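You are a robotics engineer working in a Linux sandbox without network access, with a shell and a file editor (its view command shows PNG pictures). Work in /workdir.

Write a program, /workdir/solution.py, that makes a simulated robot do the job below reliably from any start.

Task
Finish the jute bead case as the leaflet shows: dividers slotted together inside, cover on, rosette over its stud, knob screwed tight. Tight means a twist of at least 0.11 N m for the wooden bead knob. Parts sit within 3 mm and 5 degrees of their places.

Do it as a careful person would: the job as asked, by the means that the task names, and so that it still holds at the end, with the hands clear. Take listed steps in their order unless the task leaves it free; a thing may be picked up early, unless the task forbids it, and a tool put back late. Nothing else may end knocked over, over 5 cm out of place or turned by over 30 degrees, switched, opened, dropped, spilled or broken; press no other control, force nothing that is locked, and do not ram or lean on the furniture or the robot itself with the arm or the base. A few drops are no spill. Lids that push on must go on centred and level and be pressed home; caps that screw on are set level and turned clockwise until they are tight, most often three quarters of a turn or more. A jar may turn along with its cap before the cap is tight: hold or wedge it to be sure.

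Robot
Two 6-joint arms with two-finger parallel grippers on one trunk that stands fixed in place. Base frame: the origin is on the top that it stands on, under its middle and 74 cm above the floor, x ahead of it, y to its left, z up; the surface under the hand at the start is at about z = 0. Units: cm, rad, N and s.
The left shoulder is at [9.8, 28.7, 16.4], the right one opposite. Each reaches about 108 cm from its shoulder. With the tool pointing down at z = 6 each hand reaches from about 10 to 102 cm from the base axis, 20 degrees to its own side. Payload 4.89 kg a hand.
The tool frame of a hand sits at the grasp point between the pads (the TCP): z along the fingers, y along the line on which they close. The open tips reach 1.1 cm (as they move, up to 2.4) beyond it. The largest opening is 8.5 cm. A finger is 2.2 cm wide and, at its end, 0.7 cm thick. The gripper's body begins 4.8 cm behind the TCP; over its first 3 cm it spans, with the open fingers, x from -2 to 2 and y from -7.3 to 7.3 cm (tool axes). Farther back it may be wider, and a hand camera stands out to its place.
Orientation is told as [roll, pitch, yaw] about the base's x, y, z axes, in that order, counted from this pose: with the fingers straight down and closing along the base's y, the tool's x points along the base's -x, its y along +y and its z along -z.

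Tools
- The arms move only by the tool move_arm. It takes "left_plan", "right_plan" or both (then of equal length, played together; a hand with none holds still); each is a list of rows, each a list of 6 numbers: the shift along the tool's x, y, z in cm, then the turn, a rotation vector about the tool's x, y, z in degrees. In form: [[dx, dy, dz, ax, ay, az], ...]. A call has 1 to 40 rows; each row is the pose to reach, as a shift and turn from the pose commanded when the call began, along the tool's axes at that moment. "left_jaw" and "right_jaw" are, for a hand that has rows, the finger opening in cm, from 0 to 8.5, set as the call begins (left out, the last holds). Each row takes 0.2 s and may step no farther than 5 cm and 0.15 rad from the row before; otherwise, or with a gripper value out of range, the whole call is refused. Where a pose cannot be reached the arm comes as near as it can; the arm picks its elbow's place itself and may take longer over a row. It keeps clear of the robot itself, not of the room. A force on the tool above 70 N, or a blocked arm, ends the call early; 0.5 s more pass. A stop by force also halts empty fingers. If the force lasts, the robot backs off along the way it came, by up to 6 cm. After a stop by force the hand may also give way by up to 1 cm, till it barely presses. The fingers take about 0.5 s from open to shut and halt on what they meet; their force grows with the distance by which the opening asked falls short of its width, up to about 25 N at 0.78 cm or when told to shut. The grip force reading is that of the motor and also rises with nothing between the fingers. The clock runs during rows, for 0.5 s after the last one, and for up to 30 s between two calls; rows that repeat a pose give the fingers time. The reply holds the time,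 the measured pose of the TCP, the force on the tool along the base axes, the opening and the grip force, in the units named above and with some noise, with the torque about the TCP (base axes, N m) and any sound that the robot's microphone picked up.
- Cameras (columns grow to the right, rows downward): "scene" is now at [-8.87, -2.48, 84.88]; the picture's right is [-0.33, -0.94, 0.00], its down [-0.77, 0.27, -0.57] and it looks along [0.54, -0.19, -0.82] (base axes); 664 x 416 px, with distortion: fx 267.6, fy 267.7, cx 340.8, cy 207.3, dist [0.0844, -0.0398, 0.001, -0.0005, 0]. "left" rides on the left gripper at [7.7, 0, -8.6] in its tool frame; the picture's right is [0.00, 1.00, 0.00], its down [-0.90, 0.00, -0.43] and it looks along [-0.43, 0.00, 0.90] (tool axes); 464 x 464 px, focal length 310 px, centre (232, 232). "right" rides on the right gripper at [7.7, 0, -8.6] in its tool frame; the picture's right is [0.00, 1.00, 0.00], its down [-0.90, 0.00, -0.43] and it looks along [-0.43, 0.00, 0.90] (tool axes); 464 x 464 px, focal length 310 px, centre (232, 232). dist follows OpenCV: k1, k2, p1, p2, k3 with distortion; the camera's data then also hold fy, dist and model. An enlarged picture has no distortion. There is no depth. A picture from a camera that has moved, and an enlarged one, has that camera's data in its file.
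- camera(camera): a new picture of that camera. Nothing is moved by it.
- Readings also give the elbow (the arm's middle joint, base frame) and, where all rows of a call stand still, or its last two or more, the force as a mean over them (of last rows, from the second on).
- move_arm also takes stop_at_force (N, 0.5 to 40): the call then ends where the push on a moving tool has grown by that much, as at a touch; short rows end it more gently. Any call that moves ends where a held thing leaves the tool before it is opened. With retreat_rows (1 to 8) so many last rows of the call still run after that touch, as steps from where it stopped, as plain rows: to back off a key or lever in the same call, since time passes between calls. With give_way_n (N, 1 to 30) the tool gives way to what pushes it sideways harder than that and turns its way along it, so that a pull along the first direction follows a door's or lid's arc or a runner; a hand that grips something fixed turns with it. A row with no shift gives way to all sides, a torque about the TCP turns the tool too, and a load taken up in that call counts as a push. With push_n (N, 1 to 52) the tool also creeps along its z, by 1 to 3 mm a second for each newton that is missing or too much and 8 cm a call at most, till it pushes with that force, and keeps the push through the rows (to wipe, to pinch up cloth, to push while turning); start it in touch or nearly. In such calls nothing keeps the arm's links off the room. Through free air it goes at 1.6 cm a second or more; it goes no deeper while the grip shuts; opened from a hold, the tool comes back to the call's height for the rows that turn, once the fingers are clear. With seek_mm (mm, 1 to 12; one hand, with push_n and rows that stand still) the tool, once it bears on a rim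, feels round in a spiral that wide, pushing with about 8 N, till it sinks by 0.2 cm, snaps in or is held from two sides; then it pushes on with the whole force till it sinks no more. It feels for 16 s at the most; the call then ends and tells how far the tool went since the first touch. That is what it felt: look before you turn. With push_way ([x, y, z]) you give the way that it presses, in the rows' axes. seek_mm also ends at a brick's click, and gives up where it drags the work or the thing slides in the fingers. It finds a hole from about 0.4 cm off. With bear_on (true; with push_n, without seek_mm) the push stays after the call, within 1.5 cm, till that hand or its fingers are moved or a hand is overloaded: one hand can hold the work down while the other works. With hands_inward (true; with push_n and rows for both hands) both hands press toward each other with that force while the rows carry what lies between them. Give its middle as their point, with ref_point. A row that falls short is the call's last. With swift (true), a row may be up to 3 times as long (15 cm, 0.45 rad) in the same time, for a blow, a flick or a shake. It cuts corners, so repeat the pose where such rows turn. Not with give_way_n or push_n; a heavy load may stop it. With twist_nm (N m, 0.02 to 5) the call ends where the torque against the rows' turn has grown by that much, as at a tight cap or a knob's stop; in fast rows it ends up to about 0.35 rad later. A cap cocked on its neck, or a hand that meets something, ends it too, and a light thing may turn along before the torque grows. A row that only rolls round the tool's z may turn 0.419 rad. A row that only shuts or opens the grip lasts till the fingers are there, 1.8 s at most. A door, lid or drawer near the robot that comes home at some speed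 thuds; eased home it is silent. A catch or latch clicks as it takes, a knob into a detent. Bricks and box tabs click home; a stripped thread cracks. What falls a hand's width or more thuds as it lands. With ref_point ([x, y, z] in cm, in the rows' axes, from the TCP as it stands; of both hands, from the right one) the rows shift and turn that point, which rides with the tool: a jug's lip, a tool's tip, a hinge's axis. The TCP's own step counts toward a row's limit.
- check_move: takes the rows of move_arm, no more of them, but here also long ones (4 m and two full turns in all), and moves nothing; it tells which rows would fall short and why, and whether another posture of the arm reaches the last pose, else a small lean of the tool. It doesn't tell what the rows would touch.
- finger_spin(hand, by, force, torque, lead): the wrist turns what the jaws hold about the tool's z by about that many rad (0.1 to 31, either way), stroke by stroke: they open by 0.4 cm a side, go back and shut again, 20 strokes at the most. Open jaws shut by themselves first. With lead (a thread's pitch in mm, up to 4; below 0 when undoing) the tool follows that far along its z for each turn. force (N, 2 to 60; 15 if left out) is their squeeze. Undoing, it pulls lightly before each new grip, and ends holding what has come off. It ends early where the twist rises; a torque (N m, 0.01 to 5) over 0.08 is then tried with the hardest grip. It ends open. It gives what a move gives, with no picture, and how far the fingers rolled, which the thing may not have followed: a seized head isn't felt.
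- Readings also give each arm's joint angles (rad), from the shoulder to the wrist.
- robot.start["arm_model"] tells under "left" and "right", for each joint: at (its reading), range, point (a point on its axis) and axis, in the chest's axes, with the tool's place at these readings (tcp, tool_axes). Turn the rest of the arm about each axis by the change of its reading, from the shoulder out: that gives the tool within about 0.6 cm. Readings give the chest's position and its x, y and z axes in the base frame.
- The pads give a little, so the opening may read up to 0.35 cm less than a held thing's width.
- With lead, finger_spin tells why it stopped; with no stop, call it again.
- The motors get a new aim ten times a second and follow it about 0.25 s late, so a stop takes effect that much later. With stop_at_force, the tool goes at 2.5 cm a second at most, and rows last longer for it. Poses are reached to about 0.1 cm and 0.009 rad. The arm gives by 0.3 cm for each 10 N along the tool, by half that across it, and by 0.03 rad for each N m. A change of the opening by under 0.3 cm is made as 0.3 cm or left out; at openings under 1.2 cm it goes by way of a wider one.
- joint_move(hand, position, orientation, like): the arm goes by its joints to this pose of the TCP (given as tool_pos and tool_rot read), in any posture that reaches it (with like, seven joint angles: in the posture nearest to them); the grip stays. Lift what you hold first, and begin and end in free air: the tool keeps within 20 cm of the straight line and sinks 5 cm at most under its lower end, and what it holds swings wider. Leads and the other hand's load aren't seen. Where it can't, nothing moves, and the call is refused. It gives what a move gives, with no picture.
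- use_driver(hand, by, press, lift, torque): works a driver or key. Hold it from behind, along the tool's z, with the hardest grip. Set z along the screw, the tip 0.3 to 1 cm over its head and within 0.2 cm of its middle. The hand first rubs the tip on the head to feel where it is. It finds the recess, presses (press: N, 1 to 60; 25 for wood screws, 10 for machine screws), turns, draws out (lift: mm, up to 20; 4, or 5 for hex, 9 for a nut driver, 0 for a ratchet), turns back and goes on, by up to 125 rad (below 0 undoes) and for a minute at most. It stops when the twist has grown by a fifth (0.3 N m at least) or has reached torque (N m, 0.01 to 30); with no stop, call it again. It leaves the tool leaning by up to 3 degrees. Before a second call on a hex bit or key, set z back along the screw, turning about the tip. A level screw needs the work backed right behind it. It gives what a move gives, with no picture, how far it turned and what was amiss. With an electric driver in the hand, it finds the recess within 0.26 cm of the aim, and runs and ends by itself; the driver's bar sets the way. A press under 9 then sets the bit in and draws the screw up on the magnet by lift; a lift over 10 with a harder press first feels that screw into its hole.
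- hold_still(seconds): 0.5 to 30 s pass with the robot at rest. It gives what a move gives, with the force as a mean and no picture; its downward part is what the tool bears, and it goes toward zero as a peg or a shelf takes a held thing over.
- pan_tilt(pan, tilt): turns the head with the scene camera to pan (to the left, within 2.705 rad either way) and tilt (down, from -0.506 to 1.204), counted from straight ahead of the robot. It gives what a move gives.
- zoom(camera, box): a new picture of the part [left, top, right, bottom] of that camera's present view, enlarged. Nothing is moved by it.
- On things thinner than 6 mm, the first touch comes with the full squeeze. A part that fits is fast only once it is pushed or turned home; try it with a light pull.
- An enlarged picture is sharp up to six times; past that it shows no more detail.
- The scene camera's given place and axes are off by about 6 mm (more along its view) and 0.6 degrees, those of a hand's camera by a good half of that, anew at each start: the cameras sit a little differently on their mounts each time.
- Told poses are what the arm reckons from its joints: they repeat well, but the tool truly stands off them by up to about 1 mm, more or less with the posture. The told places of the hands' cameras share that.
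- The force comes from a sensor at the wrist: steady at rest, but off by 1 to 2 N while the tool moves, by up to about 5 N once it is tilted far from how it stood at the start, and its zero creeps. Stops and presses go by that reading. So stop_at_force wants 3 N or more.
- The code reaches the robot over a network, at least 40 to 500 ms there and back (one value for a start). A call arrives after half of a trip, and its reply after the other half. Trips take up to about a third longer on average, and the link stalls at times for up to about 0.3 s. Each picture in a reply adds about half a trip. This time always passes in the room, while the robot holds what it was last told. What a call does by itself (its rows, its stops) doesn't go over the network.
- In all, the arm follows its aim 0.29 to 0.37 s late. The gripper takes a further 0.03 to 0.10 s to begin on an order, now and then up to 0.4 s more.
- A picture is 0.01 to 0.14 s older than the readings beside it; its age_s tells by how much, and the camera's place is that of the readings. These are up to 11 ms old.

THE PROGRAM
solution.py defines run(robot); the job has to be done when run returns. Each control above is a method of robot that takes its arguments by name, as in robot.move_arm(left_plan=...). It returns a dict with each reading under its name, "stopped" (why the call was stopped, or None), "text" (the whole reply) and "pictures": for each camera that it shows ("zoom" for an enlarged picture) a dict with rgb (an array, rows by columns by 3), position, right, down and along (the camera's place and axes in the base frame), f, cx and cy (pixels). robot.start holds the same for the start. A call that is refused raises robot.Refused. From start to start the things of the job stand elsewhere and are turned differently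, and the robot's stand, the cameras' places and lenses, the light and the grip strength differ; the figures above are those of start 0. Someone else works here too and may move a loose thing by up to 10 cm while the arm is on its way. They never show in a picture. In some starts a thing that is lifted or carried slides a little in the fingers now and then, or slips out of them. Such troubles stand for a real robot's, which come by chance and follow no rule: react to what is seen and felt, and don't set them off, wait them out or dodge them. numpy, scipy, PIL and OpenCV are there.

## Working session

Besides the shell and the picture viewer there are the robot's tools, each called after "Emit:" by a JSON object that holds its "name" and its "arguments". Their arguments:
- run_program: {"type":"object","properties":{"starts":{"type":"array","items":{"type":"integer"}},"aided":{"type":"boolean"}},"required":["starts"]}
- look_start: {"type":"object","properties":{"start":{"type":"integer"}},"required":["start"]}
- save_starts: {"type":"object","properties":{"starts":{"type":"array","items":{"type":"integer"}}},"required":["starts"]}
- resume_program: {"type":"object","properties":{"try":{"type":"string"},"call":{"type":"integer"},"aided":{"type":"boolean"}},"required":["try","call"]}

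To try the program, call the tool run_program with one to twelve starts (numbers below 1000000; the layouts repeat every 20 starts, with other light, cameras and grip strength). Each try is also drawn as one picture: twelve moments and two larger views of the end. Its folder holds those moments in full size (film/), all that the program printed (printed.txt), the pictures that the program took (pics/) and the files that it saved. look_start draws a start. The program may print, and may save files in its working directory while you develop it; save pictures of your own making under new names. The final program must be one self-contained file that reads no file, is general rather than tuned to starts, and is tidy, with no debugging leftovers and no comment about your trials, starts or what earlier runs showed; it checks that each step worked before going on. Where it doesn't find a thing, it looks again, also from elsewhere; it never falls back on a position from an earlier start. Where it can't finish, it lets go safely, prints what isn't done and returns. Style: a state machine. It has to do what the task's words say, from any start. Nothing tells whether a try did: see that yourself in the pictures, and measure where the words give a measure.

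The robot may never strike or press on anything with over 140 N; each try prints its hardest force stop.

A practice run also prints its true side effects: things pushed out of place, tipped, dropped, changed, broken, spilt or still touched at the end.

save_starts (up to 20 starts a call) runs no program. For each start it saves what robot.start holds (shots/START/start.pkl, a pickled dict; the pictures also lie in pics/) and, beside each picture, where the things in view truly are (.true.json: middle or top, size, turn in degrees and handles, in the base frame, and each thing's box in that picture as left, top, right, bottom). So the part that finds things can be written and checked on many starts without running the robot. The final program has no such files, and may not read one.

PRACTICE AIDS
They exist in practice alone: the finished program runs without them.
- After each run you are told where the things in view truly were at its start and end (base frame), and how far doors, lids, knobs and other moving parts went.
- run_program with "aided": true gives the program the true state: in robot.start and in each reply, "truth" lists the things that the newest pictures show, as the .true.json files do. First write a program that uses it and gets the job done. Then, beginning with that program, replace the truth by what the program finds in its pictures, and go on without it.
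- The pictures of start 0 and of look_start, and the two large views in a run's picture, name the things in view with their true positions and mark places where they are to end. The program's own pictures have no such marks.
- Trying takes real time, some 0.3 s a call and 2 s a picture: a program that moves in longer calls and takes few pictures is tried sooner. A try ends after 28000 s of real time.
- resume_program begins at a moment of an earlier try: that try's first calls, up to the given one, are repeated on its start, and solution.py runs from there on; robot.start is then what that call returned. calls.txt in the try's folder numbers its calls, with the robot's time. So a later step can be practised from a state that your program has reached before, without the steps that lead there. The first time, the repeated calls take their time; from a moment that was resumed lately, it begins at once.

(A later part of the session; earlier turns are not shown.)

View /workdir/pics/a.png

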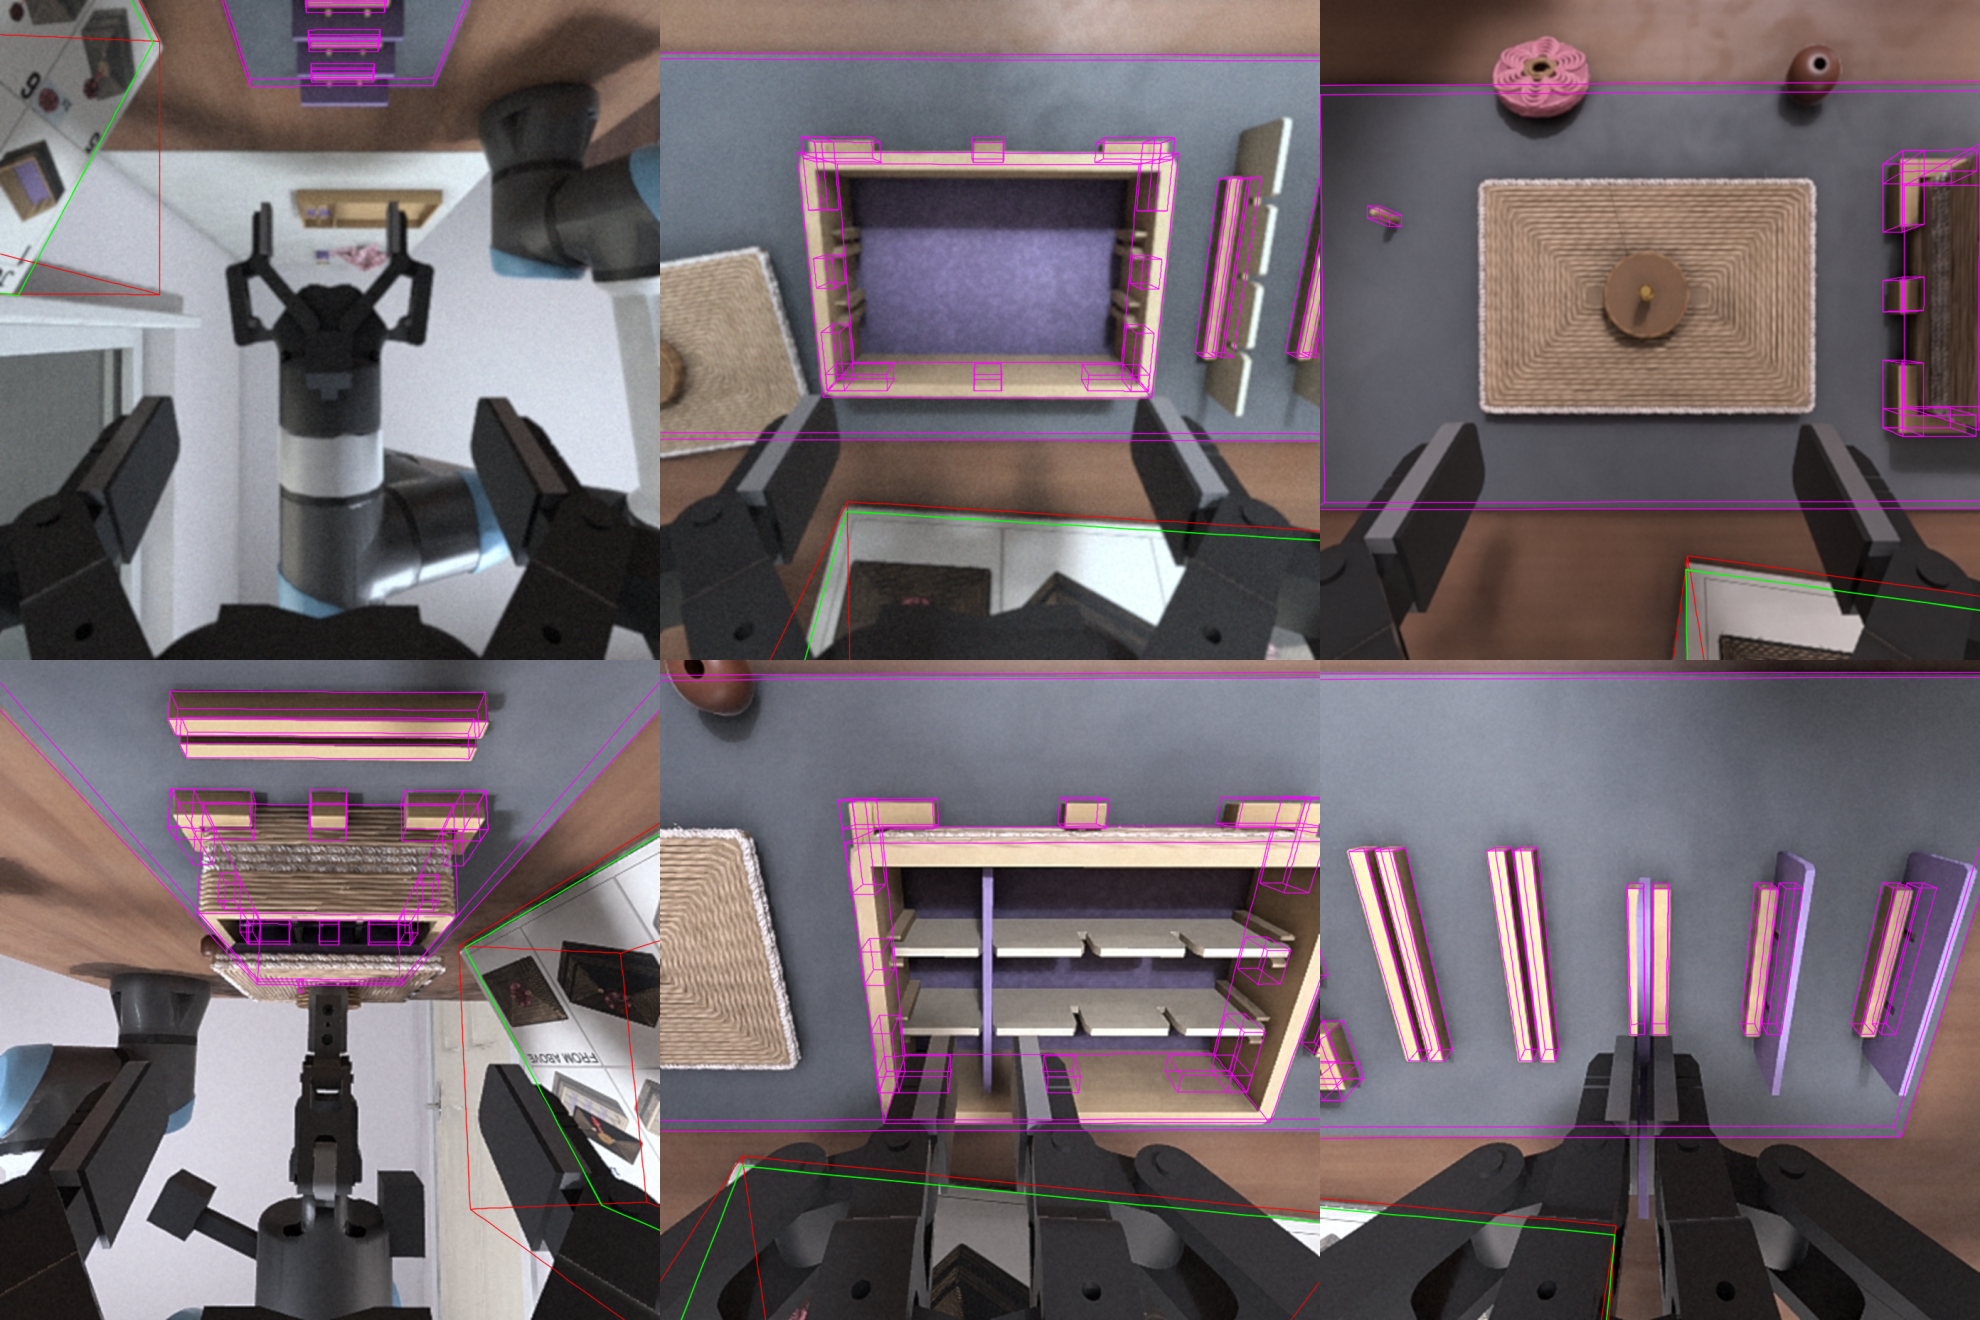

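```bash
cd /workdir && wc -l dev/src/*.py dev/*.py && cat dev/build.sh && cat dev/src/10_geometry.py dev/src/20_vision.py
```

```text
   123 dev/src/10_geometry.py
   282 dev/src/20_vision.py
   198 dev/src/30_parts.py
   181 dev/src/40_arm.py
   149 dev/src/50_cell.py
    77 dev/src/60_search.py
   402 dev/src/70_job.py
    44 dev/base.py
    23 dev/ex1.py
    35 dev/ex10.py
    32 dev/ex2.py
    50 dev/ex3.py
    35 dev/ex4.py
    22 dev/ex5.py
    52 dev/ex6.py
    34 dev/ex7.py
    12 dev/ex8.py
     9 dev/ex9.py
    34 dev/g1.py
    33 dev/g2.py
    68 dev/geo.py
    24 dev/lib.py
    40 dev/replay.py
    14 dev/sheet.py
    16 dev/t1.py
    11 dev/t2.py
     6 dev/v1.py
    53 dev/v2.py
    27 dev/v3.py
    29 dev/v4.py
    82 dev/wrap.py
  2197 total
#!/bin/sh
# build.sh final | dev [extra hook file]
cd /workdir
if [ "$1" = final ]; then cat dev/src/*.py > solution.py; else cat dev/src/*.py dev/wrap.py $2 > solution.py; fi
python3 -m pyflakes solution.py 2>/dev/null | head; python3 -c "import ast;ast.parse(open('solution.py').read())"
"""Finish the jute bead case: dividers, cover, rosette and knob, in the leaflet's order.

Parts are found by fitting edge models to the hand cameras' pictures. A state machine takes
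each part through find, grasp, carry, align, insert and check, and goes back to an earlier
state whenever a picture or a reading shows that a step has not worked.

Lengths are in cm. A pose is a 4 x 4 matrix; a box is the matrix that maps the cube
[-1, 1]^3 onto it. Most functions take stacks of them.
"""
import itertools
from collections import Counter
from dataclasses import dataclass, field
from types import SimpleNamespace

import cv2
import numpy as np
from numpy.linalg import inv, norm
from scipy.ndimage import map_coordinates
from scipy.optimize import least_squares
from scipy.spatial.transform import Rotation

X, Y, Z = np.eye(3)
CUBE = np.array(list(itertools.product((-1.0, 1.0), repeat=3)))
FINE = 0.04  # how closely a found edge has to lie to a model edge


# ------------------------------------------------------------------------------- geometry

def unit(v):
    return v / np.maximum(norm(v, axis=-1, keepdims=True), 1e-9)


def frame(position=(0, 0, 0), axes=np.eye(3)):
    position, axes = np.asarray(position, float), np.asarray(axes, float)
    pose = np.zeros(np.broadcast_shapes(position.shape[:-1], axes.shape[:-2]) + (4, 4))
    pose[..., :3, :3], pose[..., :3, 3], pose[..., 3, 3] = axes, position, 1
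    return pose


def shift(x=0.0, y=0.0, z=0.0):
    return frame(np.stack(np.broadcast_arrays(x, y, z), -1))


def rotation(vector):
    matrices = Rotation.from_rotvec(np.reshape(vector, (-1, 3))).as_matrix()
    return matrices.reshape(np.shape(vector)[:-1] + (3, 3))


def turn(axis, degrees):
    return frame(axes=rotation(np.multiply.outer(np.radians(degrees), axis)))


def from_step(step):
    """The pose that a shift and a rotation vector lead to."""
    return frame(step[..., :3], rotation(step[..., 3:]))


def to_step(pose):
    vector = Rotation.from_matrix(pose[..., :3, :3].reshape(-1, 3, 3)).as_rotvec()
    return np.concatenate([pose[..., :3, 3], vector.reshape(pose.shape[:-2] + (3,))], -1)


def swing(a, b):
    """The rotation vector that turns direction a into direction b the short way."""
    axis = np.cross(a, b)
    angle = np.arctan2(norm(axis, axis=-1), np.sum(a * b, -1))
    return unit(axis + 1e-8 * X) * angle[..., None]


def degrees_between(a, b):
    return np.degrees(np.arccos(np.clip(np.sum(unit(a) * unit(b), -1), -1, 1)))


def carry(pose, points):
    return points @ np.swapaxes(pose[..., :3, :3], -1, -2) + pose[..., None, :3, 3]


def combos(*ranges):
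    return np.array(list(itertools.product(*ranges)), float).T


def box(x, y, z):
    limits = np.sort(np.array([x, y, z], float))
    return frame(limits.mean(1), np.diag(np.diff(limits)[:, 0] / 2))


def beam(a, b, radius):
    """A box round the link from a to b."""
    along = unit(b - a)
    side = unit(np.cross(along, Z + 1e-3 * X))
    half = norm(b - a, axis=-1, keepdims=True) / 2 + radius
    axes = np.stack([along * half, side * radius, np.cross(along, side) * radius], -1)
    return frame((a + b) / 2, axes)


def clearance(movers, obstacles, horizon=2.0):
    """The least gap between each set of boxes (N, K) and the obstacles (J) or (N, J)."""
    def bounds(boxes):
        return boxes[..., :3, 3], np.abs(boxes[..., :3, :3]).sum(-1)

    obstacles = np.broadcast_to(obstacles, (len(movers),) + obstacles.shape[-3:])
    (mid_a, half_a), (mid_b, half_b) = bounds(movers[:, :, None]), bounds(obstacles[:, None])
    n, k, j = np.nonzero((np.abs(mid_a - mid_b) < half_a + half_b + horizon).all(-1))
    a, b = np.swapaxes(movers[n, k, :3, :3], 1, 2), np.swapaxes(obstacles[n, j, :3, :3], 1, 2)
    crossed = np.cross(a[:, :, None], b[:, None]).reshape(-1, 9, 3)
    axes = unit(np.concatenate([a, b, crossed], 1))
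    apart = np.abs(axes @ (movers[n, k, :3, 3:] - obstacles[n, j, :3, 3:]))[..., 0]
    reach = np.abs(axes @ np.swapaxes(np.concatenate([a, b], 1), 1, 2)).sum(-1)
    gaps = np.where(norm(axes, axis=-1) > 0.5, apart - reach, -np.inf).max(1, initial=-np.inf)
    least = np.full(len(movers), horizon)
    np.minimum.at(least, n, gaps)
    return least


def ray_depth(origin, rays, solid):
    """How many ray lengths from the origin each ray meets the box; inf where it misses."""
    back = inv(solid)
    start, rays = origin @ back[:3, :3].T + back[:3, 3], rays @ back[:3, :3].T
    rays = np.where(np.abs(rays) < 1e-9, 1e-9, rays)
    middle, half = -start / rays, 1 / np.abs(rays)
    near, far = (middle - half).max(-1), (middle + half).min(-1)
    return np.where((near < far) & (near > 0), near, np.inf)


# --------------------------------------------------------------------------------- vision

@dataclass(eq=False)
class Shape:
    """What can be seen of a thing, and the room that it takes.

    A row of edges holds a point, the edge's direction, the normals of the two faces that
    meet there, and 1 where the edge shows only as part of the outline. shading tells how
    much a change of brightness counts as an edge beside a change of colour.
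    """
    edges: np.ndarray
    boxes: np.ndarray
    shading: float = 1.0

    @property
    def radius(self):
        return norm(self.edges[:, :3], axis=1).max()

    def showing(self, eyes):
        """Which edges face each of these eyes, given in the shape's own frame."""
        points, first, second = self.edges[:, :3], self.edges[:, 6:9], self.edges[:, 9:12]
        a = eyes @ first.T > np.sum(points * first, 1)
        b = eyes @ second.T > np.sum(points * second, 1)
        return np.where(self.edges[:, 12] > 0, a ^ b, a | b)


def squeezed(shape, direction, scale):
    """The shape as it is when pressed narrower along this direction."""
    squash = np.eye(3) + (scale - 1) * np.outer(direction, direction)
    edges = np.hstack([shape.edges[:, :3] @ squash, unit(shape.edges[:, 3:6] @ squash),
                       shape.edges[:, 6:]])
    return Shape(edges, shape.boxes, shape.shading)


def edge_rows(points, direction, first, second, outline=False):
    columns = np.broadcast_arrays(points, direction, first, second)
    return np.hstack([*columns, np.full((len(points), 1), float(outline))])


def line(a, b, first, second, spacing=0.5, outline=False):
    a, b = np.asarray(a, float), np.asarray(b, float)
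    count = max(2, round(norm(b - a) / spacing))
    points = a + np.outer((np.arange(count) + 0.5) / count, b - a)
    return edge_rows(points, unit(b - a), first, second, outline)


def rectangle(length, width, z, corner, face=Z, outline=False, spacing=0.7):
    """The four sides without their corners; as an outline, between the face and the sides."""
    rows = []
    for out, along, far, half in ((X, Y, length, width), (Y, X, width, length)):
        for side in (out, -out):
            middle, span = side * far / 2 + Z * z, along * (half / 2 - corner)
            rows.append(line(middle - span, middle + span, face, side if outline else face,
                             spacing, outline))
    return np.vstack(rows)


def ring(radius, z, first=(0, 1), second=(0, 1), outline=False, count=32):
    """A circle round the z axis; the faces' normals are given as (outward, upward)."""
    out = turn(Z, np.arange(count) * 360 / count)[:, :3, 0]
    return edge_rows(out * radius + Z * z, np.cross(Z, out), out * first[0] + Z * first[1],
                     out * second[0] + Z * second[1], outline)


def lathe(profile, spacing=0.2, count=32):
    """The outline of a turned body, whose profile runs from the bottom to the top."""
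    profile = np.array(profile, float)
    normals = unit(np.diff(profile, axis=0)[:, ::-1] * (1, -1))
    rows = [ring(*corner, before, after, True, count)
            for corner, before, after in zip(profile[1:], normals, normals[1:]) if corner[0]]
    for low, high, normal in zip(profile, profile[1:], normals):
        if abs(normal[1]) < 0.95:
            for angle in np.arange(count) * 360 / count:
                before, out, after = turn(Z, angle + np.arange(-1, 2) * 180 / count)[:, :3, 0]
                rows.append(line(out * low[0] + Z * low[1], out * high[0] + Z * high[1],
                                 before * normal[0] + Z * normal[1],
                                 after * normal[0] + Z * normal[1], spacing, True))
    return np.vstack(rows)


class EdgeMap:
    """A picture's edges, with the nearest one for every pixel and direction."""
    BINS = 12

    def __init__(self, colours, shading):
        image = cv2.GaussianBlur(colours * np.float32([shading, 1, 1]), (0, 0), 1.0)
        gx, gy = cv2.Sobel(image, -1, 1, 0) / 8, cv2.Sobel(image, -1, 0, 1) / 8
        xx, xy, yy = (gx * gx).sum(2), (gx * gy).sum(2), (gy * gy).sum(2)
        angle = np.arctan2(2 * xy, xx - yy) / 2
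        strength = np.sqrt((xx + yy + np.hypot(xx - yy, 2 * xy)) / 2)
        floor = np.clip(2.5 * np.percentile(strength, 25), 0.006, 0.03)
        dx, dy = (np.int16(np.minimum(strength / floor, 100) * 100 * f(angle))
                  for f in (np.cos, np.sin))
        v, u = np.nonzero(cv2.Canny(dx, dy, 100, 220, L2gradient=True))
        self.angle = angle[v, u]
        across = np.stack([np.cos(self.angle), np.sin(self.angle)], 1)
        pixels = np.stack([u, v], 1)
        a, b, c = (sample(strength, pixels + k * across) for k in (-1, 0, 1))
        peak = np.clip((a - c) / np.minimum(2 * (a - 2 * b + c), -1e-9), -0.7, 0.7)
        self.points = np.vstack([pixels + across * peak[:, None], [1e4, 1e4]])
        self.weight = np.append(b / (b + 1.5 * floor), 0)
        self.nearest = np.empty((self.BINS,) + angle.shape, np.int32)
        self.clutter = np.empty((self.BINS,) + angle.shape, np.float32)
        for k in range(self.BINS):
            chosen = np.flatnonzero(np.abs(np.cos(self.angle - k * np.pi / self.BINS)) > 0.955)
            empty = np.ones(angle.shape, np.uint8)
            empty[v[chosen], u[chosen]] = 0
            _, labels = cv2.distanceTransformWithLabels(empty, cv2.DIST_L2, 5,
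                                                        labelType=cv2.DIST_LABEL_PIXEL)
            self.nearest[k] = np.append(-1, chosen)[labels]
            self.clutter[k] = cv2.blur(np.float32(1 - empty), (21, 21))


def sample(image, pixels):
    """The image's values at these fractional pixels."""
    return map_coordinates(image, pixels.T[::-1], order=1, mode="nearest")


class Shot:
    """A picture with its camera's pose."""

    def __init__(self, picture, mount=np.eye(4), screens=np.zeros((0, 4, 4))):
        axes = np.stack([picture[name] for name in ("right", "down", "along")], 1)
        self.told = frame(picture["position"], Rotation.from_matrix(axes).as_matrix())
        self.camera = self.told @ mount
        self.f, self.centre = picture["f"], np.array([picture["cx"], picture["cy"]]) - 0.5
        self.rgb = np.asarray(picture["rgb"])
        self.size = np.array(self.rgb.shape[1::-1])
        red, green, blue = np.log(self.rgb.astype(np.float32) + 24).transpose(2, 0, 1)
        self.colours = np.dstack([(red + green + blue) / 3, 2 * (red - green),
                                  (red + green) / 2 - blue])
        self.screens, self.maps = screens, {}
        self.depth = np.full(self.size[::-1] // 2 + 1, np.inf)

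    @property
    def eye(self):
        return self.camera[:3, 3]

    def edge_map(self, shading):
        if shading not in self.maps:
            self.maps[shading] = EdgeMap(self.colours, shading)
        return self.maps[shading]

    def project(self, points):
        local = (points - self.eye) @ self.camera[:3, :3]
        depth = np.maximum(local[..., 2], 1e-3)
        return local[..., :2] / depth[..., None] * self.f + self.centre, depth

    def rays(self, pixels):
        flat = (pixels - self.centre) / self.f
        return np.concatenate([flat, np.ones_like(flat[..., :1])], -1) @ self.camera[:3, :3].T

    def expect(self, boxes):
        """Note how far each line of sight runs before it meets a known thing or an arm."""
        height, width = self.depth.shape
        rays = self.rays(2.0 * np.dstack(np.meshgrid(np.arange(width), np.arange(height))))
        depth = np.full((height, width), 500, np.float32)
        for solid in np.concatenate([boxes, self.screens]):
            pixels, ahead = self.project(carry(solid, CUBE))
            if ahead.max() < 0.5:
                continue
            if ahead.min() < 0.5:
                pixels = np.array([(0, 0), self.size])
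            low = np.clip(pixels.min(0) / 2, 0, (width, height)).astype(int)
            high = np.clip(pixels.max(0) / 2 + 2, 0, (width, height)).astype(int)
            part = np.s_[low[1]:high[1], low[0]:high[0]]
            depth[part] = np.minimum(depth[part], ray_depth(self.eye, rays[part], solid))
        self.depth = cv2.erode(depth, np.ones((3, 3), np.uint8))
        return self

    def sees(self, points):
        pixels, depth = self.project(points)
        inside = ((pixels > 2) & (pixels < self.size - 3)).all(-1)
        u, v = np.moveaxis(np.where(inside[..., None], pixels / 2 + 0.5, 0).astype(int), -1, 0)
        return inside & (depth < self.depth[v, u] + 0.5)

    def match(self, shape, poses, blur):
        """Pair the edges that would show at each pose with the nearest ones in the picture.

        Gives, for each pair: the pose's index, the edge's point, the direction across it,
        the gap that way in cm, how well it is matched, and how well it would be by chance.
        """
        eyes = np.einsum("nij,ni->nj", poses[:, :3, :3], self.eye - poses[:, :3, 3])
        n, s = np.nonzero(shape.showing(eyes))
        axes = poses[n, :3, :3]
        points = np.einsum("kij,kj->ki", axes, shape.edges[s, :3]) + poses[n, :3, 3]
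        seen = self.sees(points)
        n, points = n[seen], points[seen]
        direction = np.einsum("kij,kj->ki", axes[seen], shape.edges[s[seen], 3:6])
        across = np.cross(unit(points - self.eye), direction)
        length = norm(across, axis=1)
        across = unit(across)
        pixels, depth = self.project(points)
        normal = unit(across @ self.camera[:3, :2])
        edges = self.edge_map(shape.shading)
        k = np.rint(np.arctan2(normal[:, 1], normal[:, 0]) / np.pi * edges.BINS).astype(int)
        where = (k % edges.BINS, *np.rint(pixels.T[::-1]).astype(int))
        nearest = edges.nearest[where]
        offset = edges.points[nearest] - pixels
        gap = np.sum(offset * normal, 1)
        slack = np.maximum(blur * self.f / depth, 0.8)
        miss = gap ** 2 + np.maximum(np.sum(offset ** 2, 1) - gap ** 2 - 1, 0) / 4
        quality = edges.weight[nearest] / (1 + miss / slack ** 2 / 2) ** 2
        chance = 0.7 * (1 - np.exp(-2 * slack * edges.clutter[where]))
        return n, points, across, gap * depth / self.f, quality * length, chance * length, length


@dataclass
class Fit:
    pose: np.ndarray
    score: float
    support: float
    count: float
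    information: np.ndarray


def scores(shape, shots, poses, blur):
    """The evidence for each pose, the share of its edges that is found, and their number."""
    totals = np.zeros((3, len(poses)))
    for shot, start in itertools.product(shots, range(0, len(poses), 1000)):
        n, *_, quality, chance, length = shot.match(shape, poses[start:start + 1000], blur)
        for total, value in zip(totals, (quality - chance / 2 - 0.15 * length, quality, length)):
            total += np.bincount(n + start, value, len(poses))
    return totals[0], totals[1] / np.maximum(totals[2], 1), totals[2]


def leeway(shifts, degrees, axes=np.eye(3)):
    """How far a pose may lie from a guess, along and about these axes of the base frame."""
    spread = np.concatenate([np.broadcast_to(shifts, 3), np.radians(np.broadcast_to(degrees, 3))])
    return np.kron(np.eye(2), axes) * spread


def nudged(poses, steps):
    """The poses shifted, and turned about their own origins, along the base frame's axes."""
    return frame(poses[..., :3, 3] + steps[..., :3], rotation(steps[..., 3:]) @ poses[..., :3, :3])


def difference(poses, others):
    """The steps that nudge the poses onto the others."""
    return to_step(frame(others[..., :3, 3] - poses[..., :3, 3],
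                         others[..., :3, :3] @ np.swapaxes(poses[..., :3, :3], -1, -2)))


def settle(shape, shots, poses, anchors, play, blur):
    """One Gauss-Newton step for each pose, tied to its anchor by the leeway."""
    stiffness = np.zeros((len(poses), 6, 6))
    pull = np.zeros((len(poses), 6))
    for shot in shots:
        n, points, across, gap, quality, _, _ = shot.match(shape, poses, blur)
        rows = np.hstack([across, np.cross(points - poses[n, :3, 3], across)])
        weighted = rows * (quality / (2 * blur + 0.05) ** 2)[:, None]
        limits = np.searchsorted(n, range(len(poses) + 1))
        for i, (low, high) in enumerate(zip(limits, limits[1:])):
            stiffness[i] += weighted[low:high].T @ rows[low:high]
            pull[i] += weighted[low:high].T @ gap[low:high]
    prior = inv(play @ play.T)
    pull += difference(poses, anchors) @ prior
    return nudged(poses, np.linalg.solve(stiffness + prior, pull[..., None])[..., 0]), stiffness


def best_fits(shape, shots, seeds, play, blur, keep=40, anchor=None):
    """Fit the shape from the most promising seeds; the best fit comes first."""
    poses = seeds[np.argsort(-scores(shape, shots, seeds, blur)[0])[:keep]]
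    anchors = poses if anchor is None else anchor
    for blur in np.repeat(np.geomspace(blur, FINE, 4), 3):
        poses, stiffness = settle(shape, shots, poses, anchors, play, blur)
    score, support, count = scores(shape, shots, poses, FINE)
    return [Fit(poses[i], score[i], support[i], count[i], stiffness[i]) for i in np.argsort(-score)]


def scatter(poses, play, count):
    """Poses strewn about the given ones, most of them close by."""
    steps = np.random.default_rng(0).normal(size=(count, 6)) * np.linspace(0, 1.2, count)[:, None]
    return nudged(np.reshape(poses, (-1, 1, 4, 4)), steps @ play.T).reshape(-1, 4, 4)


def fit_near(shape, shots, guess, play, tries=600):
    """The best fit within about the leeway of the guess."""
    blur = np.clip(0.2 * norm(play[:3], 2), 0.06, 0.25)
    return best_fits(shape, shots, scatter(guess, play, tries), play, blur, 24, guess)[0]
```

```bash
cd /workdir && cat dev/src/30_parts.py dev/src/40_arm.py
```

```text
# ------------------------------------------------------------------- the kit and its board
# The board's frame lies on the table under the middle of the case, with x toward the racks.

BOARD_TOP, FLOOR, RIM = 0.9, 1.4, 6.1
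BOSS_TOP, STUD_TOP = 1.77, 3.9  # over the plane in which the cover rests on the rim
RACKS = (13.5, 19.0, 24.5, 30.0, 35.5)
NO_BOXES = np.zeros((0, 4, 4))


def fingertip(opening):
    """How far the fingertips reach beyond the TCP at this opening."""
    return 1.1 + 0.95 * (np.sqrt(5.715 ** 2 - (np.asarray(opening) / 2 - 0.5) ** 2) - 4.31)


def gripper_boxes(opening):
    """The hand in its tool frame. The last box is the camera."""
    half, tip = opening / 2, fingertip(opening)
    finger = [box((-1.1, 1.1), (half, half + 0.75), (tip - 3.8, tip)),
              box((-0.8, 0.8), (half + 0.75, half + 1.4), (tip - 3.8, tip - 0.6)),
              box((-1.5, 1.5), (half, half + 1.9), (tip - 4.4, tip - 3.7)),
              box((-1.9, 1.9), (half, half + 3.2), (tip - 6.0, tip - 4.3))]
    upper, lower = min(half + 4.4, 7.4), 6.2 + 0.28 * half
    return np.concatenate([finger, turn(Z, 180) @ finger, [
        box((-2, 2), (-upper, upper), (tip - 7.5, tip - 6.0)),
        box((-2, 2), (-lower, lower), (-10.6, tip - 7.5)),
        box((-4, 4), (-4, 4), (-29, -10.6)),
        box((-5.4, -2), (-2, 2), (-12.5, -8.8)),
        box((4, 9.5), (-1.6, 1.6), (-12.5, -8.1))]])


def board_boxes():
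    """The board with its racks, peg and jig, and the case with its guides."""
    low, high = BOARD_TOP, 2.7
    boxes = [box((-39, 39), (-11, 11), (0, low)), box((-34.8, -34.2), (3.7, 4.3), (low, high)),
             box((-8.2, 8.2), (-5.7, 5.7), (low, FLOOR))]
    for s in (1, -1):
        boxes += [box((7.5 * s, 8.2 * s), (-5.7, 5.7), (low, RIM)),
                  box((-8.2, 8.2), (5 * s, 5.7 * s), (low, RIM)),
                  box((8.3 * s, 9.3 * s), (-6.8, 6.8), (low, high)),
                  box((-9.3, 9.3), (5.8 * s, 6.8 * s), (low, high))]
        boxes += [box((7 * s, 7.5 * s), (y - 0.2, y + 0.2), (FLOOR, 5))
                  for y in (-2.1, -1.3, 1.3, 2.1)]
        boxes += [box((x + 0.18 * s, x + 0.88 * s), (-half, half), (low, 1.9))
                  for x, half in zip(RACKS, (5, 5, 3.5, 3.5, 3.5))]
    return np.array(boxes)


def divider_shape(length, slots, slotted_side):
    """A divider along x with z up. slotted_side is 1 for slots from above, -1 from below."""
    half, edge = length / 2, 1.9 * slotted_side
    stops = [-half + 0.2, *(x + d for x in slots for d in (-0.4, 0.4)), half - 0.2]
    rows = []
    for face in (Y, -Y):
        def add(a, b, side, spacing=0.6):
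            ends = (np.array([x, 0, z]) + 0.15 * face for x, z in (a, b))
            rows.append(line(*ends, face, side, spacing))

        add((-half + 0.2, -edge), (half - 0.2, -edge), -slotted_side * Z)
        for a, b in zip(stops[::2], stops[1::2]):
            add((a, edge), (b, edge), slotted_side * Z)
        for end in (1, -1):
            add((end * half, -1.7), (end * half, 1.7), end * X, 0.4)
        for x, d in itertools.product(slots, (-0.19, 0.19)):
            add((x + d, 0.05 * edge), (x + d, 0.85 * edge), face, 0.4)
    return Shape(np.vstack(rows), box((-half, half), (-0.15, 0.15), (-1.9, 1.9))[None])


def stud_edges(length, spacing):
    profile = [(0.3, STUD_TOP - length), (0.3, STUD_TOP - 0.15), (0.2, STUD_TOP), (0, STUD_TOP)]
    return np.vstack([lathe(profile, spacing, 20), ring(0.2, STUD_TOP, count=20)])


CASE = Shape(np.vstack([rectangle(16.4, 11.4, RIM, 0.7), rectangle(15, 10, RIM, 0.3)]), NO_BOXES)
STUD = Shape(stud_edges(1.1, 0.1), NO_BOXES, 0.5)
COVER = Shape(
    np.vstack([rectangle(16.4, 11.4, 0.55, 0.7, Z, True), rectangle(16.4, 11.4, 0.02, 0.7, -Z, True),
               rectangle(15.75, 10.75, 0.68, 0.7), ring(1.97, 1.7, count=24),
               stud_edges(2.0, 0.3)[::2]]),
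    np.array([box((-8.2, 8.2), (-5.7, 5.7), (0, 0.65)), box((-7.4, 7.4), (-4.9, 4.9), (-0.7, 0)),
              box((-2, 2), (-2, 2), (0.65, BOSS_TOP)),
              box((-0.3, 0.3), (-0.3, 0.3), (BOSS_TOP, STUD_TOP))]), 0.3)
ROSETTE = Shape(
    np.vstack([lathe([(0, -0.45), (2.33, -0.45), (2.4, -0.3), (2.4, 0), (2.27, 0.2), (0, 0.2)],
                     0.2, 48), ring(0.8, 0.3, count=24), ring(0.37, 0.38, count=16),
               ring(0.35, -0.45, (0, -1), (0, -1), count=24)]),
    box((-2.4, 2.4), (-2.4, 2.4), (-0.45, 0.45))[None], 0.25)
KNOB = Shape(
    np.vstack([lathe([(0, -1), (0.86, -1), (1.19, -0.56), (1.19, 0.56), (0.86, 1), (0, 1)], 0.15),
               ring(0.33, 1, count=24), ring(0.33, -1, (0, -1), (0, -1), count=24)]),
    box((-1.2, 1.2), (-1.2, 1.2), (-1, 1))[None], 0.5)
# The leaflet stands on the origin and leans back along x.
LEAN = turn(Y, 27)
SHEET = carry(LEAN, np.array([(0, 21, 29.7), (0, 21, 0), (0, -21, 0), (0, -21, 29.7)]))
LEAFLET = Shape(np.vstack([line(a, b, -X, -X, 1.5) for a, b in zip(SHEET, SHEET[1:])]),
                np.array([LEAN @ box((-0.3, 8), (-21.5, 21.5), (0, 30)),
                          box((6, 20), (-21.5, 21.5), (0, 10))]))


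@dataclass
class Grasp:
    tool: np.ndarray  # in the part's frame
    width: float
    opening: float
    cost: float


def pinch(point, approach, closing, width, depth, cost, aside=0.0, room=1.5):
    """The grasp that has this point on the pads, depth from their ends and aside from their middle."""
    across = np.cross(closing, approach)
    position = np.asarray(point, float) + approach * (depth - fingertip(width)) + across * aside
    return Grasp(frame(position, np.stack([across, closing, approach], 1)), width, width + room, cost)


def divider_grasps(length):
    """By the faces from any edge, or across the width where it lies flat."""
    half, grasps = length / 2, []
    for closing, side in itertools.product((1, -1), (1, -1)):
        stations = sorted({0, 1.9, 3.4, half - 1.4})
        for x, way, lean in itertools.product(stations, (1, -1), (0, 12, -12, 25, -25, 45, -45)):
            if x or way > 0:
                approach = turn(Y, lean)[:3, 2] * -side
                grasps.append(pinch((x * way, 0, 1.9 * side), approach, Y * closing, 0.3,
                                    1.6 - abs(lean) / 100, x + abs(lean) / 8))
        for lean, z in ((0, 0), (30, 0.8), (-30, -0.8), (55, 1.4), (-55, -1.4)):
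            approach = turn(Y, -lean * side)[:3, 0] * -side
            grasps.append(pinch((half * side, 0, z), approach, Y * closing, 0.3, 1.8, 6))
        stations = (half - 0.7, half - 1.4, half - 2.4, 2.0, 0.0)
        for x, way, lean, depth in itertools.product(stations, (1, -1), (0, 20, -20), (0.08, 0.7)):
            if x or way > 0:
                approach = turn(Z, lean)[:3, 1] * side
                low = 1.1 * np.sin(np.radians(abs(lean)))
                grasps.append(pinch((x * way, 0, 0), approach, Z * closing, 3.8, depth - low / 3,
                                    8 - 3 * depth + abs(lean) / 4, 0.7 * np.sign(lean) * closing,
                                    room=1.0))
    return grasps


def round_grasps(width, height, holds, upturned=False):
    """Across a round body at this height; holds lists (lean, depth, aside, cost)."""
    grasps = []
    for yaw, (lean, depth, aside, cost) in itertools.product(range(0, 360, 15), holds):
        for way in (1, -1) if lean else (1,):
            for over in (0, 180) if upturned else (0,):
                axes = (turn(Z, yaw) @ turn(Y, way * lean + over))[:3, :3]
                grasps.append(pinch(Z * height, -axes[:, 2], axes[:, 1], width, depth, cost,
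                                    way * aside, room=1.7))
    return grasps


@dataclass(eq=False)
class Kind:
    name: str
    shape: Shape
    grasps: list
    symmetries: np.ndarray
    hover: float  # how high over its place it is measured in the hand
    entry: float  # how high over its place it starts to engage
    push: float  # N


HALF_TURN, ANY_TURN = turn(Z, [0, 180]), turn(Z, np.arange(0, 360, 15))
LONG = Kind("long divider", divider_shape(14.8, (-3.8, 0, 3.8), 1), divider_grasps(14.8),
            HALF_TURN, 5.5, 3.6, 5)
SHORT = Kind("short divider", divider_shape(9.8, (-1.7, 1.7), -1), divider_grasps(9.8),
             HALF_TURN, 5.5, 3.8, 5)
LID = Kind("cover", COVER, round_grasps(4.0, 1.2, [(0, 0.35, 0, 0), (15, 0.25, 0.5, 3),
                                                   (28, 0.15, 0.7, 6)]), HALF_TURN, 2.2, 0.7, 8)
FLOWER = Kind("rosette", ROSETTE, round_grasps(4.7, 0, [(0, 0.33, 0, 0), (12, 0.24, 0.5, 3),
                                                        (24, 0.2, 0.65, 5), (36, 0.15, 0.7, 8)],
                                               True), ANY_TURN, 3.4, 2.1, 4)
BEAD = Kind("knob", KNOB, round_grasps(2.4, 0, [(0, 0.65, 0, 0), (15, 0.6, 0, 2), (30, 0.55, 0.2, 3),
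                                                (45, 0.5, 0.3, 4), (60, 0.45, 0.3, 7)], True),
            np.concatenate([ANY_TURN, turn(X, 180) @ ANY_TURN]), 1.9, 0.6, 4)
KNOB_TRAVEL = 0.6  # from where it comes to rest on the thread to where it is tight
TIGHT = 0.11  # N m


@dataclass(eq=False)
class Part:
    kind: Kind
    place: np.ndarray  # in the frame of the board, or of the part that it goes on
    on: "Part" = None
    pose: np.ndarray = None  # where it was last seen
    sure: bool = False  # seen from close by, and not disturbed since
    done: bool = False
    tries: Counter = field(default_factory=Counter)


def kit():
    """The parts in the leaflet's order."""
    middle = FLOOR + 1.9
    parts = [Part(LONG, shift(0, y, middle)) for y in (-1.7, 1.7)]
    parts += [Part(SHORT, shift(x, 0, middle) @ turn(Z, 90)) for x in (-3.8, 0, 3.8)]
    cover = Part(LID, shift(z=RIM))
    return parts + [cover, Part(FLOWER, shift(z=BOSS_TOP + 0.45), cover),
                    Part(BEAD, shift(z=BOSS_TOP + 1.92 + KNOB_TRAVEL), cover)]


# ------------------------------------------------------------------------------- one arm

class Setback(Exception):
    """A step has not worked."""


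class Dropped(Setback):
    """The hand no longer holds its part."""


TOOL_DOWN = np.diag([-1.0, 1.0, -1.0, 1.0])


def tool_pose(position, yaw=0.0, pitch=0.0):
    """With a positive pitch the fingers lean toward the hand's camera."""
    return frame(position) @ turn(Z, yaw) @ turn(Y, pitch) @ TOOL_DOWN


def lean_of(tools):
    return degrees_between(tools[..., :3, 2], -Z)


def straight(start, goal, stride=4.0):
    """Poses along the straight line, in steps that the arm accepts."""
    step = difference(start, goal)
    count = int(max(norm(step[:3]) / stride, norm(step[3:]) / 0.13)) + 1
    return nudged(start, np.outer(np.arange(1, count + 1) / count, step))


class Arm:
    def __init__(self, robot, side):
        self.robot, self.side, start = robot, side, robot.start
        self.read(start)
        self.aim, self.jaw = self.tool, self.width
        self.part, self.grip, self.least_width = None, None, 0.0
        picture = Shot(start["pictures"][side])
        self.lens, self.mount = inv(self.tool) @ picture.told, np.eye(4)
        self.f, self.centre, self.size = picture.f, picture.centre + 0.5, picture.size

        model = start["arm_model"][side]
        chest = frame(start["chest position"], np.transpose(start["chest axes"]))
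        self.base, shoulder, _, elbow, bend, swivel, flange, tcp = carry(
            chest, np.array(model["point"] + [model["tcp"]]))
        axes = np.array(model["axis"]) @ chest[:3, :3].T
        wrist = swivel + axes[5] * ((flange - swivel) @ axes[5])
        self.offsets = (np.array([shoulder, elbow, wrist]) - self.base) @ axes[1]
        self.upper, self.fore = (norm(np.cross(v, axes[1])) for v in (elbow - shoulder, bend - elbow))
        self.neck, self.hand = norm(wrist - swivel), norm(tcp - wrist)
        self.roll_limit = model["range"][6][1] - 0.12

    def read(self, reply):
        side = self.side
        axes = Rotation.from_euler("xyz", reply[side + "_tool_rot"]).as_matrix()
        self.tool = frame(reply[side + "_tool_pos"], axes) @ TOOL_DOWN
        self.width = float(np.clip(reply[side + "_gripper_width"], 0, 8.5))
        self.torque = np.array(reply[side + "_torque"])

    def posture(self, tools):
        """For each tool pose: the links' boxes, the last joint's angle, and if it is in reach."""
        forward = tools[:, :3, 2]
        wrist = tools[:, :3, 3] - self.hand * forward
        x, y, _ = (wrist - self.base).T
        radius = np.hypot(x, y)
        heading = np.arctan2(y, x) - np.arcsin(np.clip(self.offsets[2] / radius, -1, 1))
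        ahead, aside, _ = rotation(np.outer(heading, Z)).transpose(2, 0, 1)
        neck = np.cross(forward, aside)
        swivel = wrist - self.neck * unit(neck)
        out, up = np.sum((swivel - self.base) * ahead, 1), swivel[:, 2] - self.base[2]
        span = np.hypot(out, up)
        rise = np.arctan2(up, out) + np.arccos(np.clip(
            (span ** 2 + self.upper ** 2 - self.fore ** 2) / (2 * span * self.upper), -1, 1))
        elbow = self.base + self.upper * (ahead * np.cos(rise)[:, None] + np.outer(np.sin(rise), Z))
        upper, fore = self.offsets[0] * aside, self.offsets[1] * aside
        bend = swivel - self.offsets[2] * aside + fore
        links = np.stack([beam(self.base + upper, elbow + upper, 6), beam(elbow + fore, bend, 4.6),
                          beam(bend, swivel, 4), beam(swivel, wrist, 4)], 1)
        roll = np.arctan2(np.sum(tools[:, :3, 1] * neck, 1), -np.sum(tools[:, :3, 0] * neck, 1))
        able = ((radius > abs(self.offsets[2]) + 3) & (norm(neck, axis=1) > 0.3) & (span > 14)
                & (span < self.upper + self.fore - 2) & (np.abs(roll) < self.roll_limit))
        return links, roll, able

    def hand_boxes(self, opening=None, loaded=True):
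        boxes = gripper_boxes(self.width if opening is None else opening)
        if loaded and self.part:
            return np.concatenate([self.grip @ self.part.kind.shape.boxes, boxes])
        return boxes

    def body(self, loaded=True):
        """The boxes of the arm as it stands; the camera comes last."""
        return np.concatenate([self.posture(self.tool[None])[0][0],
                               self.tool @ self.hand_boxes(loaded=loaded)])

    def arc(self, start, goal, long_way=False):
        """Poses that swing round the arm's base, three to each step that the arm accepts."""
        ends = np.array([start, goal])
        leans = swing(-Z, ends[:, :3, 2])
        level = rotation(-leans) @ ends[:, :3, :3]
        yaws = np.unwrap(np.arctan2(-level[:, 1, 0], -level[:, 0, 0]))
        if long_way:
            yaws[1] -= np.copysign(2 * np.pi, yaws[1] - yaws[0])
        x, y, _ = (ends[:, :3, 3] - self.base).T
        values = np.column_stack([np.hypot(x, y), np.unwrap(np.arctan2(y, x)), ends[:, 2, 3], yaws,
                                  leans])
        change = values[1] - values[0]
        length = norm([change[0], change[1] * values[:, 0].max(), change[2]])
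        count = 3 * (int(max(length / 4, (abs(change[3]) + norm(change[4:])) / 0.135)) + 1)
        values = values[0] + np.outer(np.arange(1, count + 1) / count, change)
        radius, heading, height, yaw = values[:, :4].T
        return (shift(self.base[0] + radius * np.cos(heading),
                      self.base[1] + radius * np.sin(heading), height)
                @ frame(axes=rotation(values[:, 4:])) @ turn(Z, np.degrees(yaw)) @ TOOL_DOWN)

    def plan(self, poses):
        rows = to_step(inv(self.aim) @ poses)
        return {self.side + "_plan": np.hstack([rows[:, :3], np.degrees(rows[:, 3:])]).tolist()}

    def reaches(self, poses):
        """Ask the robot if it can follow these poses."""
        picked = poses[::-1][::max(3, len(poses) // 36 + 1)][::-1]
        try:
            return "every row is in reach" in self.robot.check_move(**self.plan(picked))["text"]
        except self.robot.Refused:
            return False

    def took(self, reply, goal=None):
        """Note a reply, and tell if the tool got to the goal.

        Rows count from the commanded pose, which is not told. It is the goal where the tool
        got there, and about the measured pose where it did not.
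        """
        self.read(reply)
        miss = np.full(6, np.inf) if goal is None else difference(goal, self.tool)
        arrived = norm(miss[:3]) < 0.4 and norm(miss[3:]) < 0.04 and not reply["stopped"]
        on_course = arrived and "commanded pose" not in reply["text"]
        self.aim = nudged(goal, miss / 2) if on_course else self.tool
        if self.part and (self.width < self.least_width or "left the tool" in reply["text"]):
            raise Dropped(f"the {self.part.kind.name} slipped out of the {self.side} hand")
        return arrived

    def follow(self, poses, jaw=None, **options):
        """Go through the poses and come to rest; tell if the tool got to the last one."""
        if jaw is not None:
            self.jaw = options[self.side + "_jaw"] = float(jaw)
        poses = np.concatenate([poses, poses[-1:]])
        turned = norm(difference(self.aim, poses)[:, 3:], axis=1).max()
        for part in np.array_split(poses, (len(poses) - 1) // (40 if turned < 2.8 else 21) + 1):
            reply = self.robot.move_arm(**self.plan(part), **options)
            if not self.took(reply, part[-1]) or "commanded pose" in reply["text"]:
                return norm(self.tool[:3, 3] - poses[-1, :3, 3]) < 0.15
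        return True

    def slide(self, goal, stride=4.0, **options):
        return self.follow(straight(self.aim, goal, stride), **options)

    def set_jaw(self, opening):
        self.follow(np.array([self.aim] * 3), opening)

    def take_up(self, part, grip):
        self.part, self.grip = part, grip
        self.least_width = max(0.12, 0.5 * self.width)

    def let_go(self, opening):
        """Open the hand; its part is taken to stay where it is."""
        if self.part:
            self.part.pose, self.part.sure = self.tool @ self.grip, False
        self.part = None
        self.set_jaw(opening)

    def picture(self, point=None, radius=0.0):
        """The whole view, or an enlarged one of the sphere round the point."""
        if point is not None:
            local = carry(inv(self.tool @ self.lens @ self.mount), np.array([point]))[0]
            half = max(radius * self.f * norm(local) / max(local[2], 1) ** 2, self.size[0] / 11)
            if half < 0.45 * self.size[0]:
                middle = np.clip(self.centre + self.f * local[:2] / max(local[2], 1), half,
                                 self.size - half)
                corners = np.concatenate([middle - half, middle + half]).astype(int).tolist()
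                return self.robot.zoom(camera=self.side, box=corners)["pictures"]["zoom"]
        return self.robot.camera(camera=self.side)["pictures"][self.side]
```

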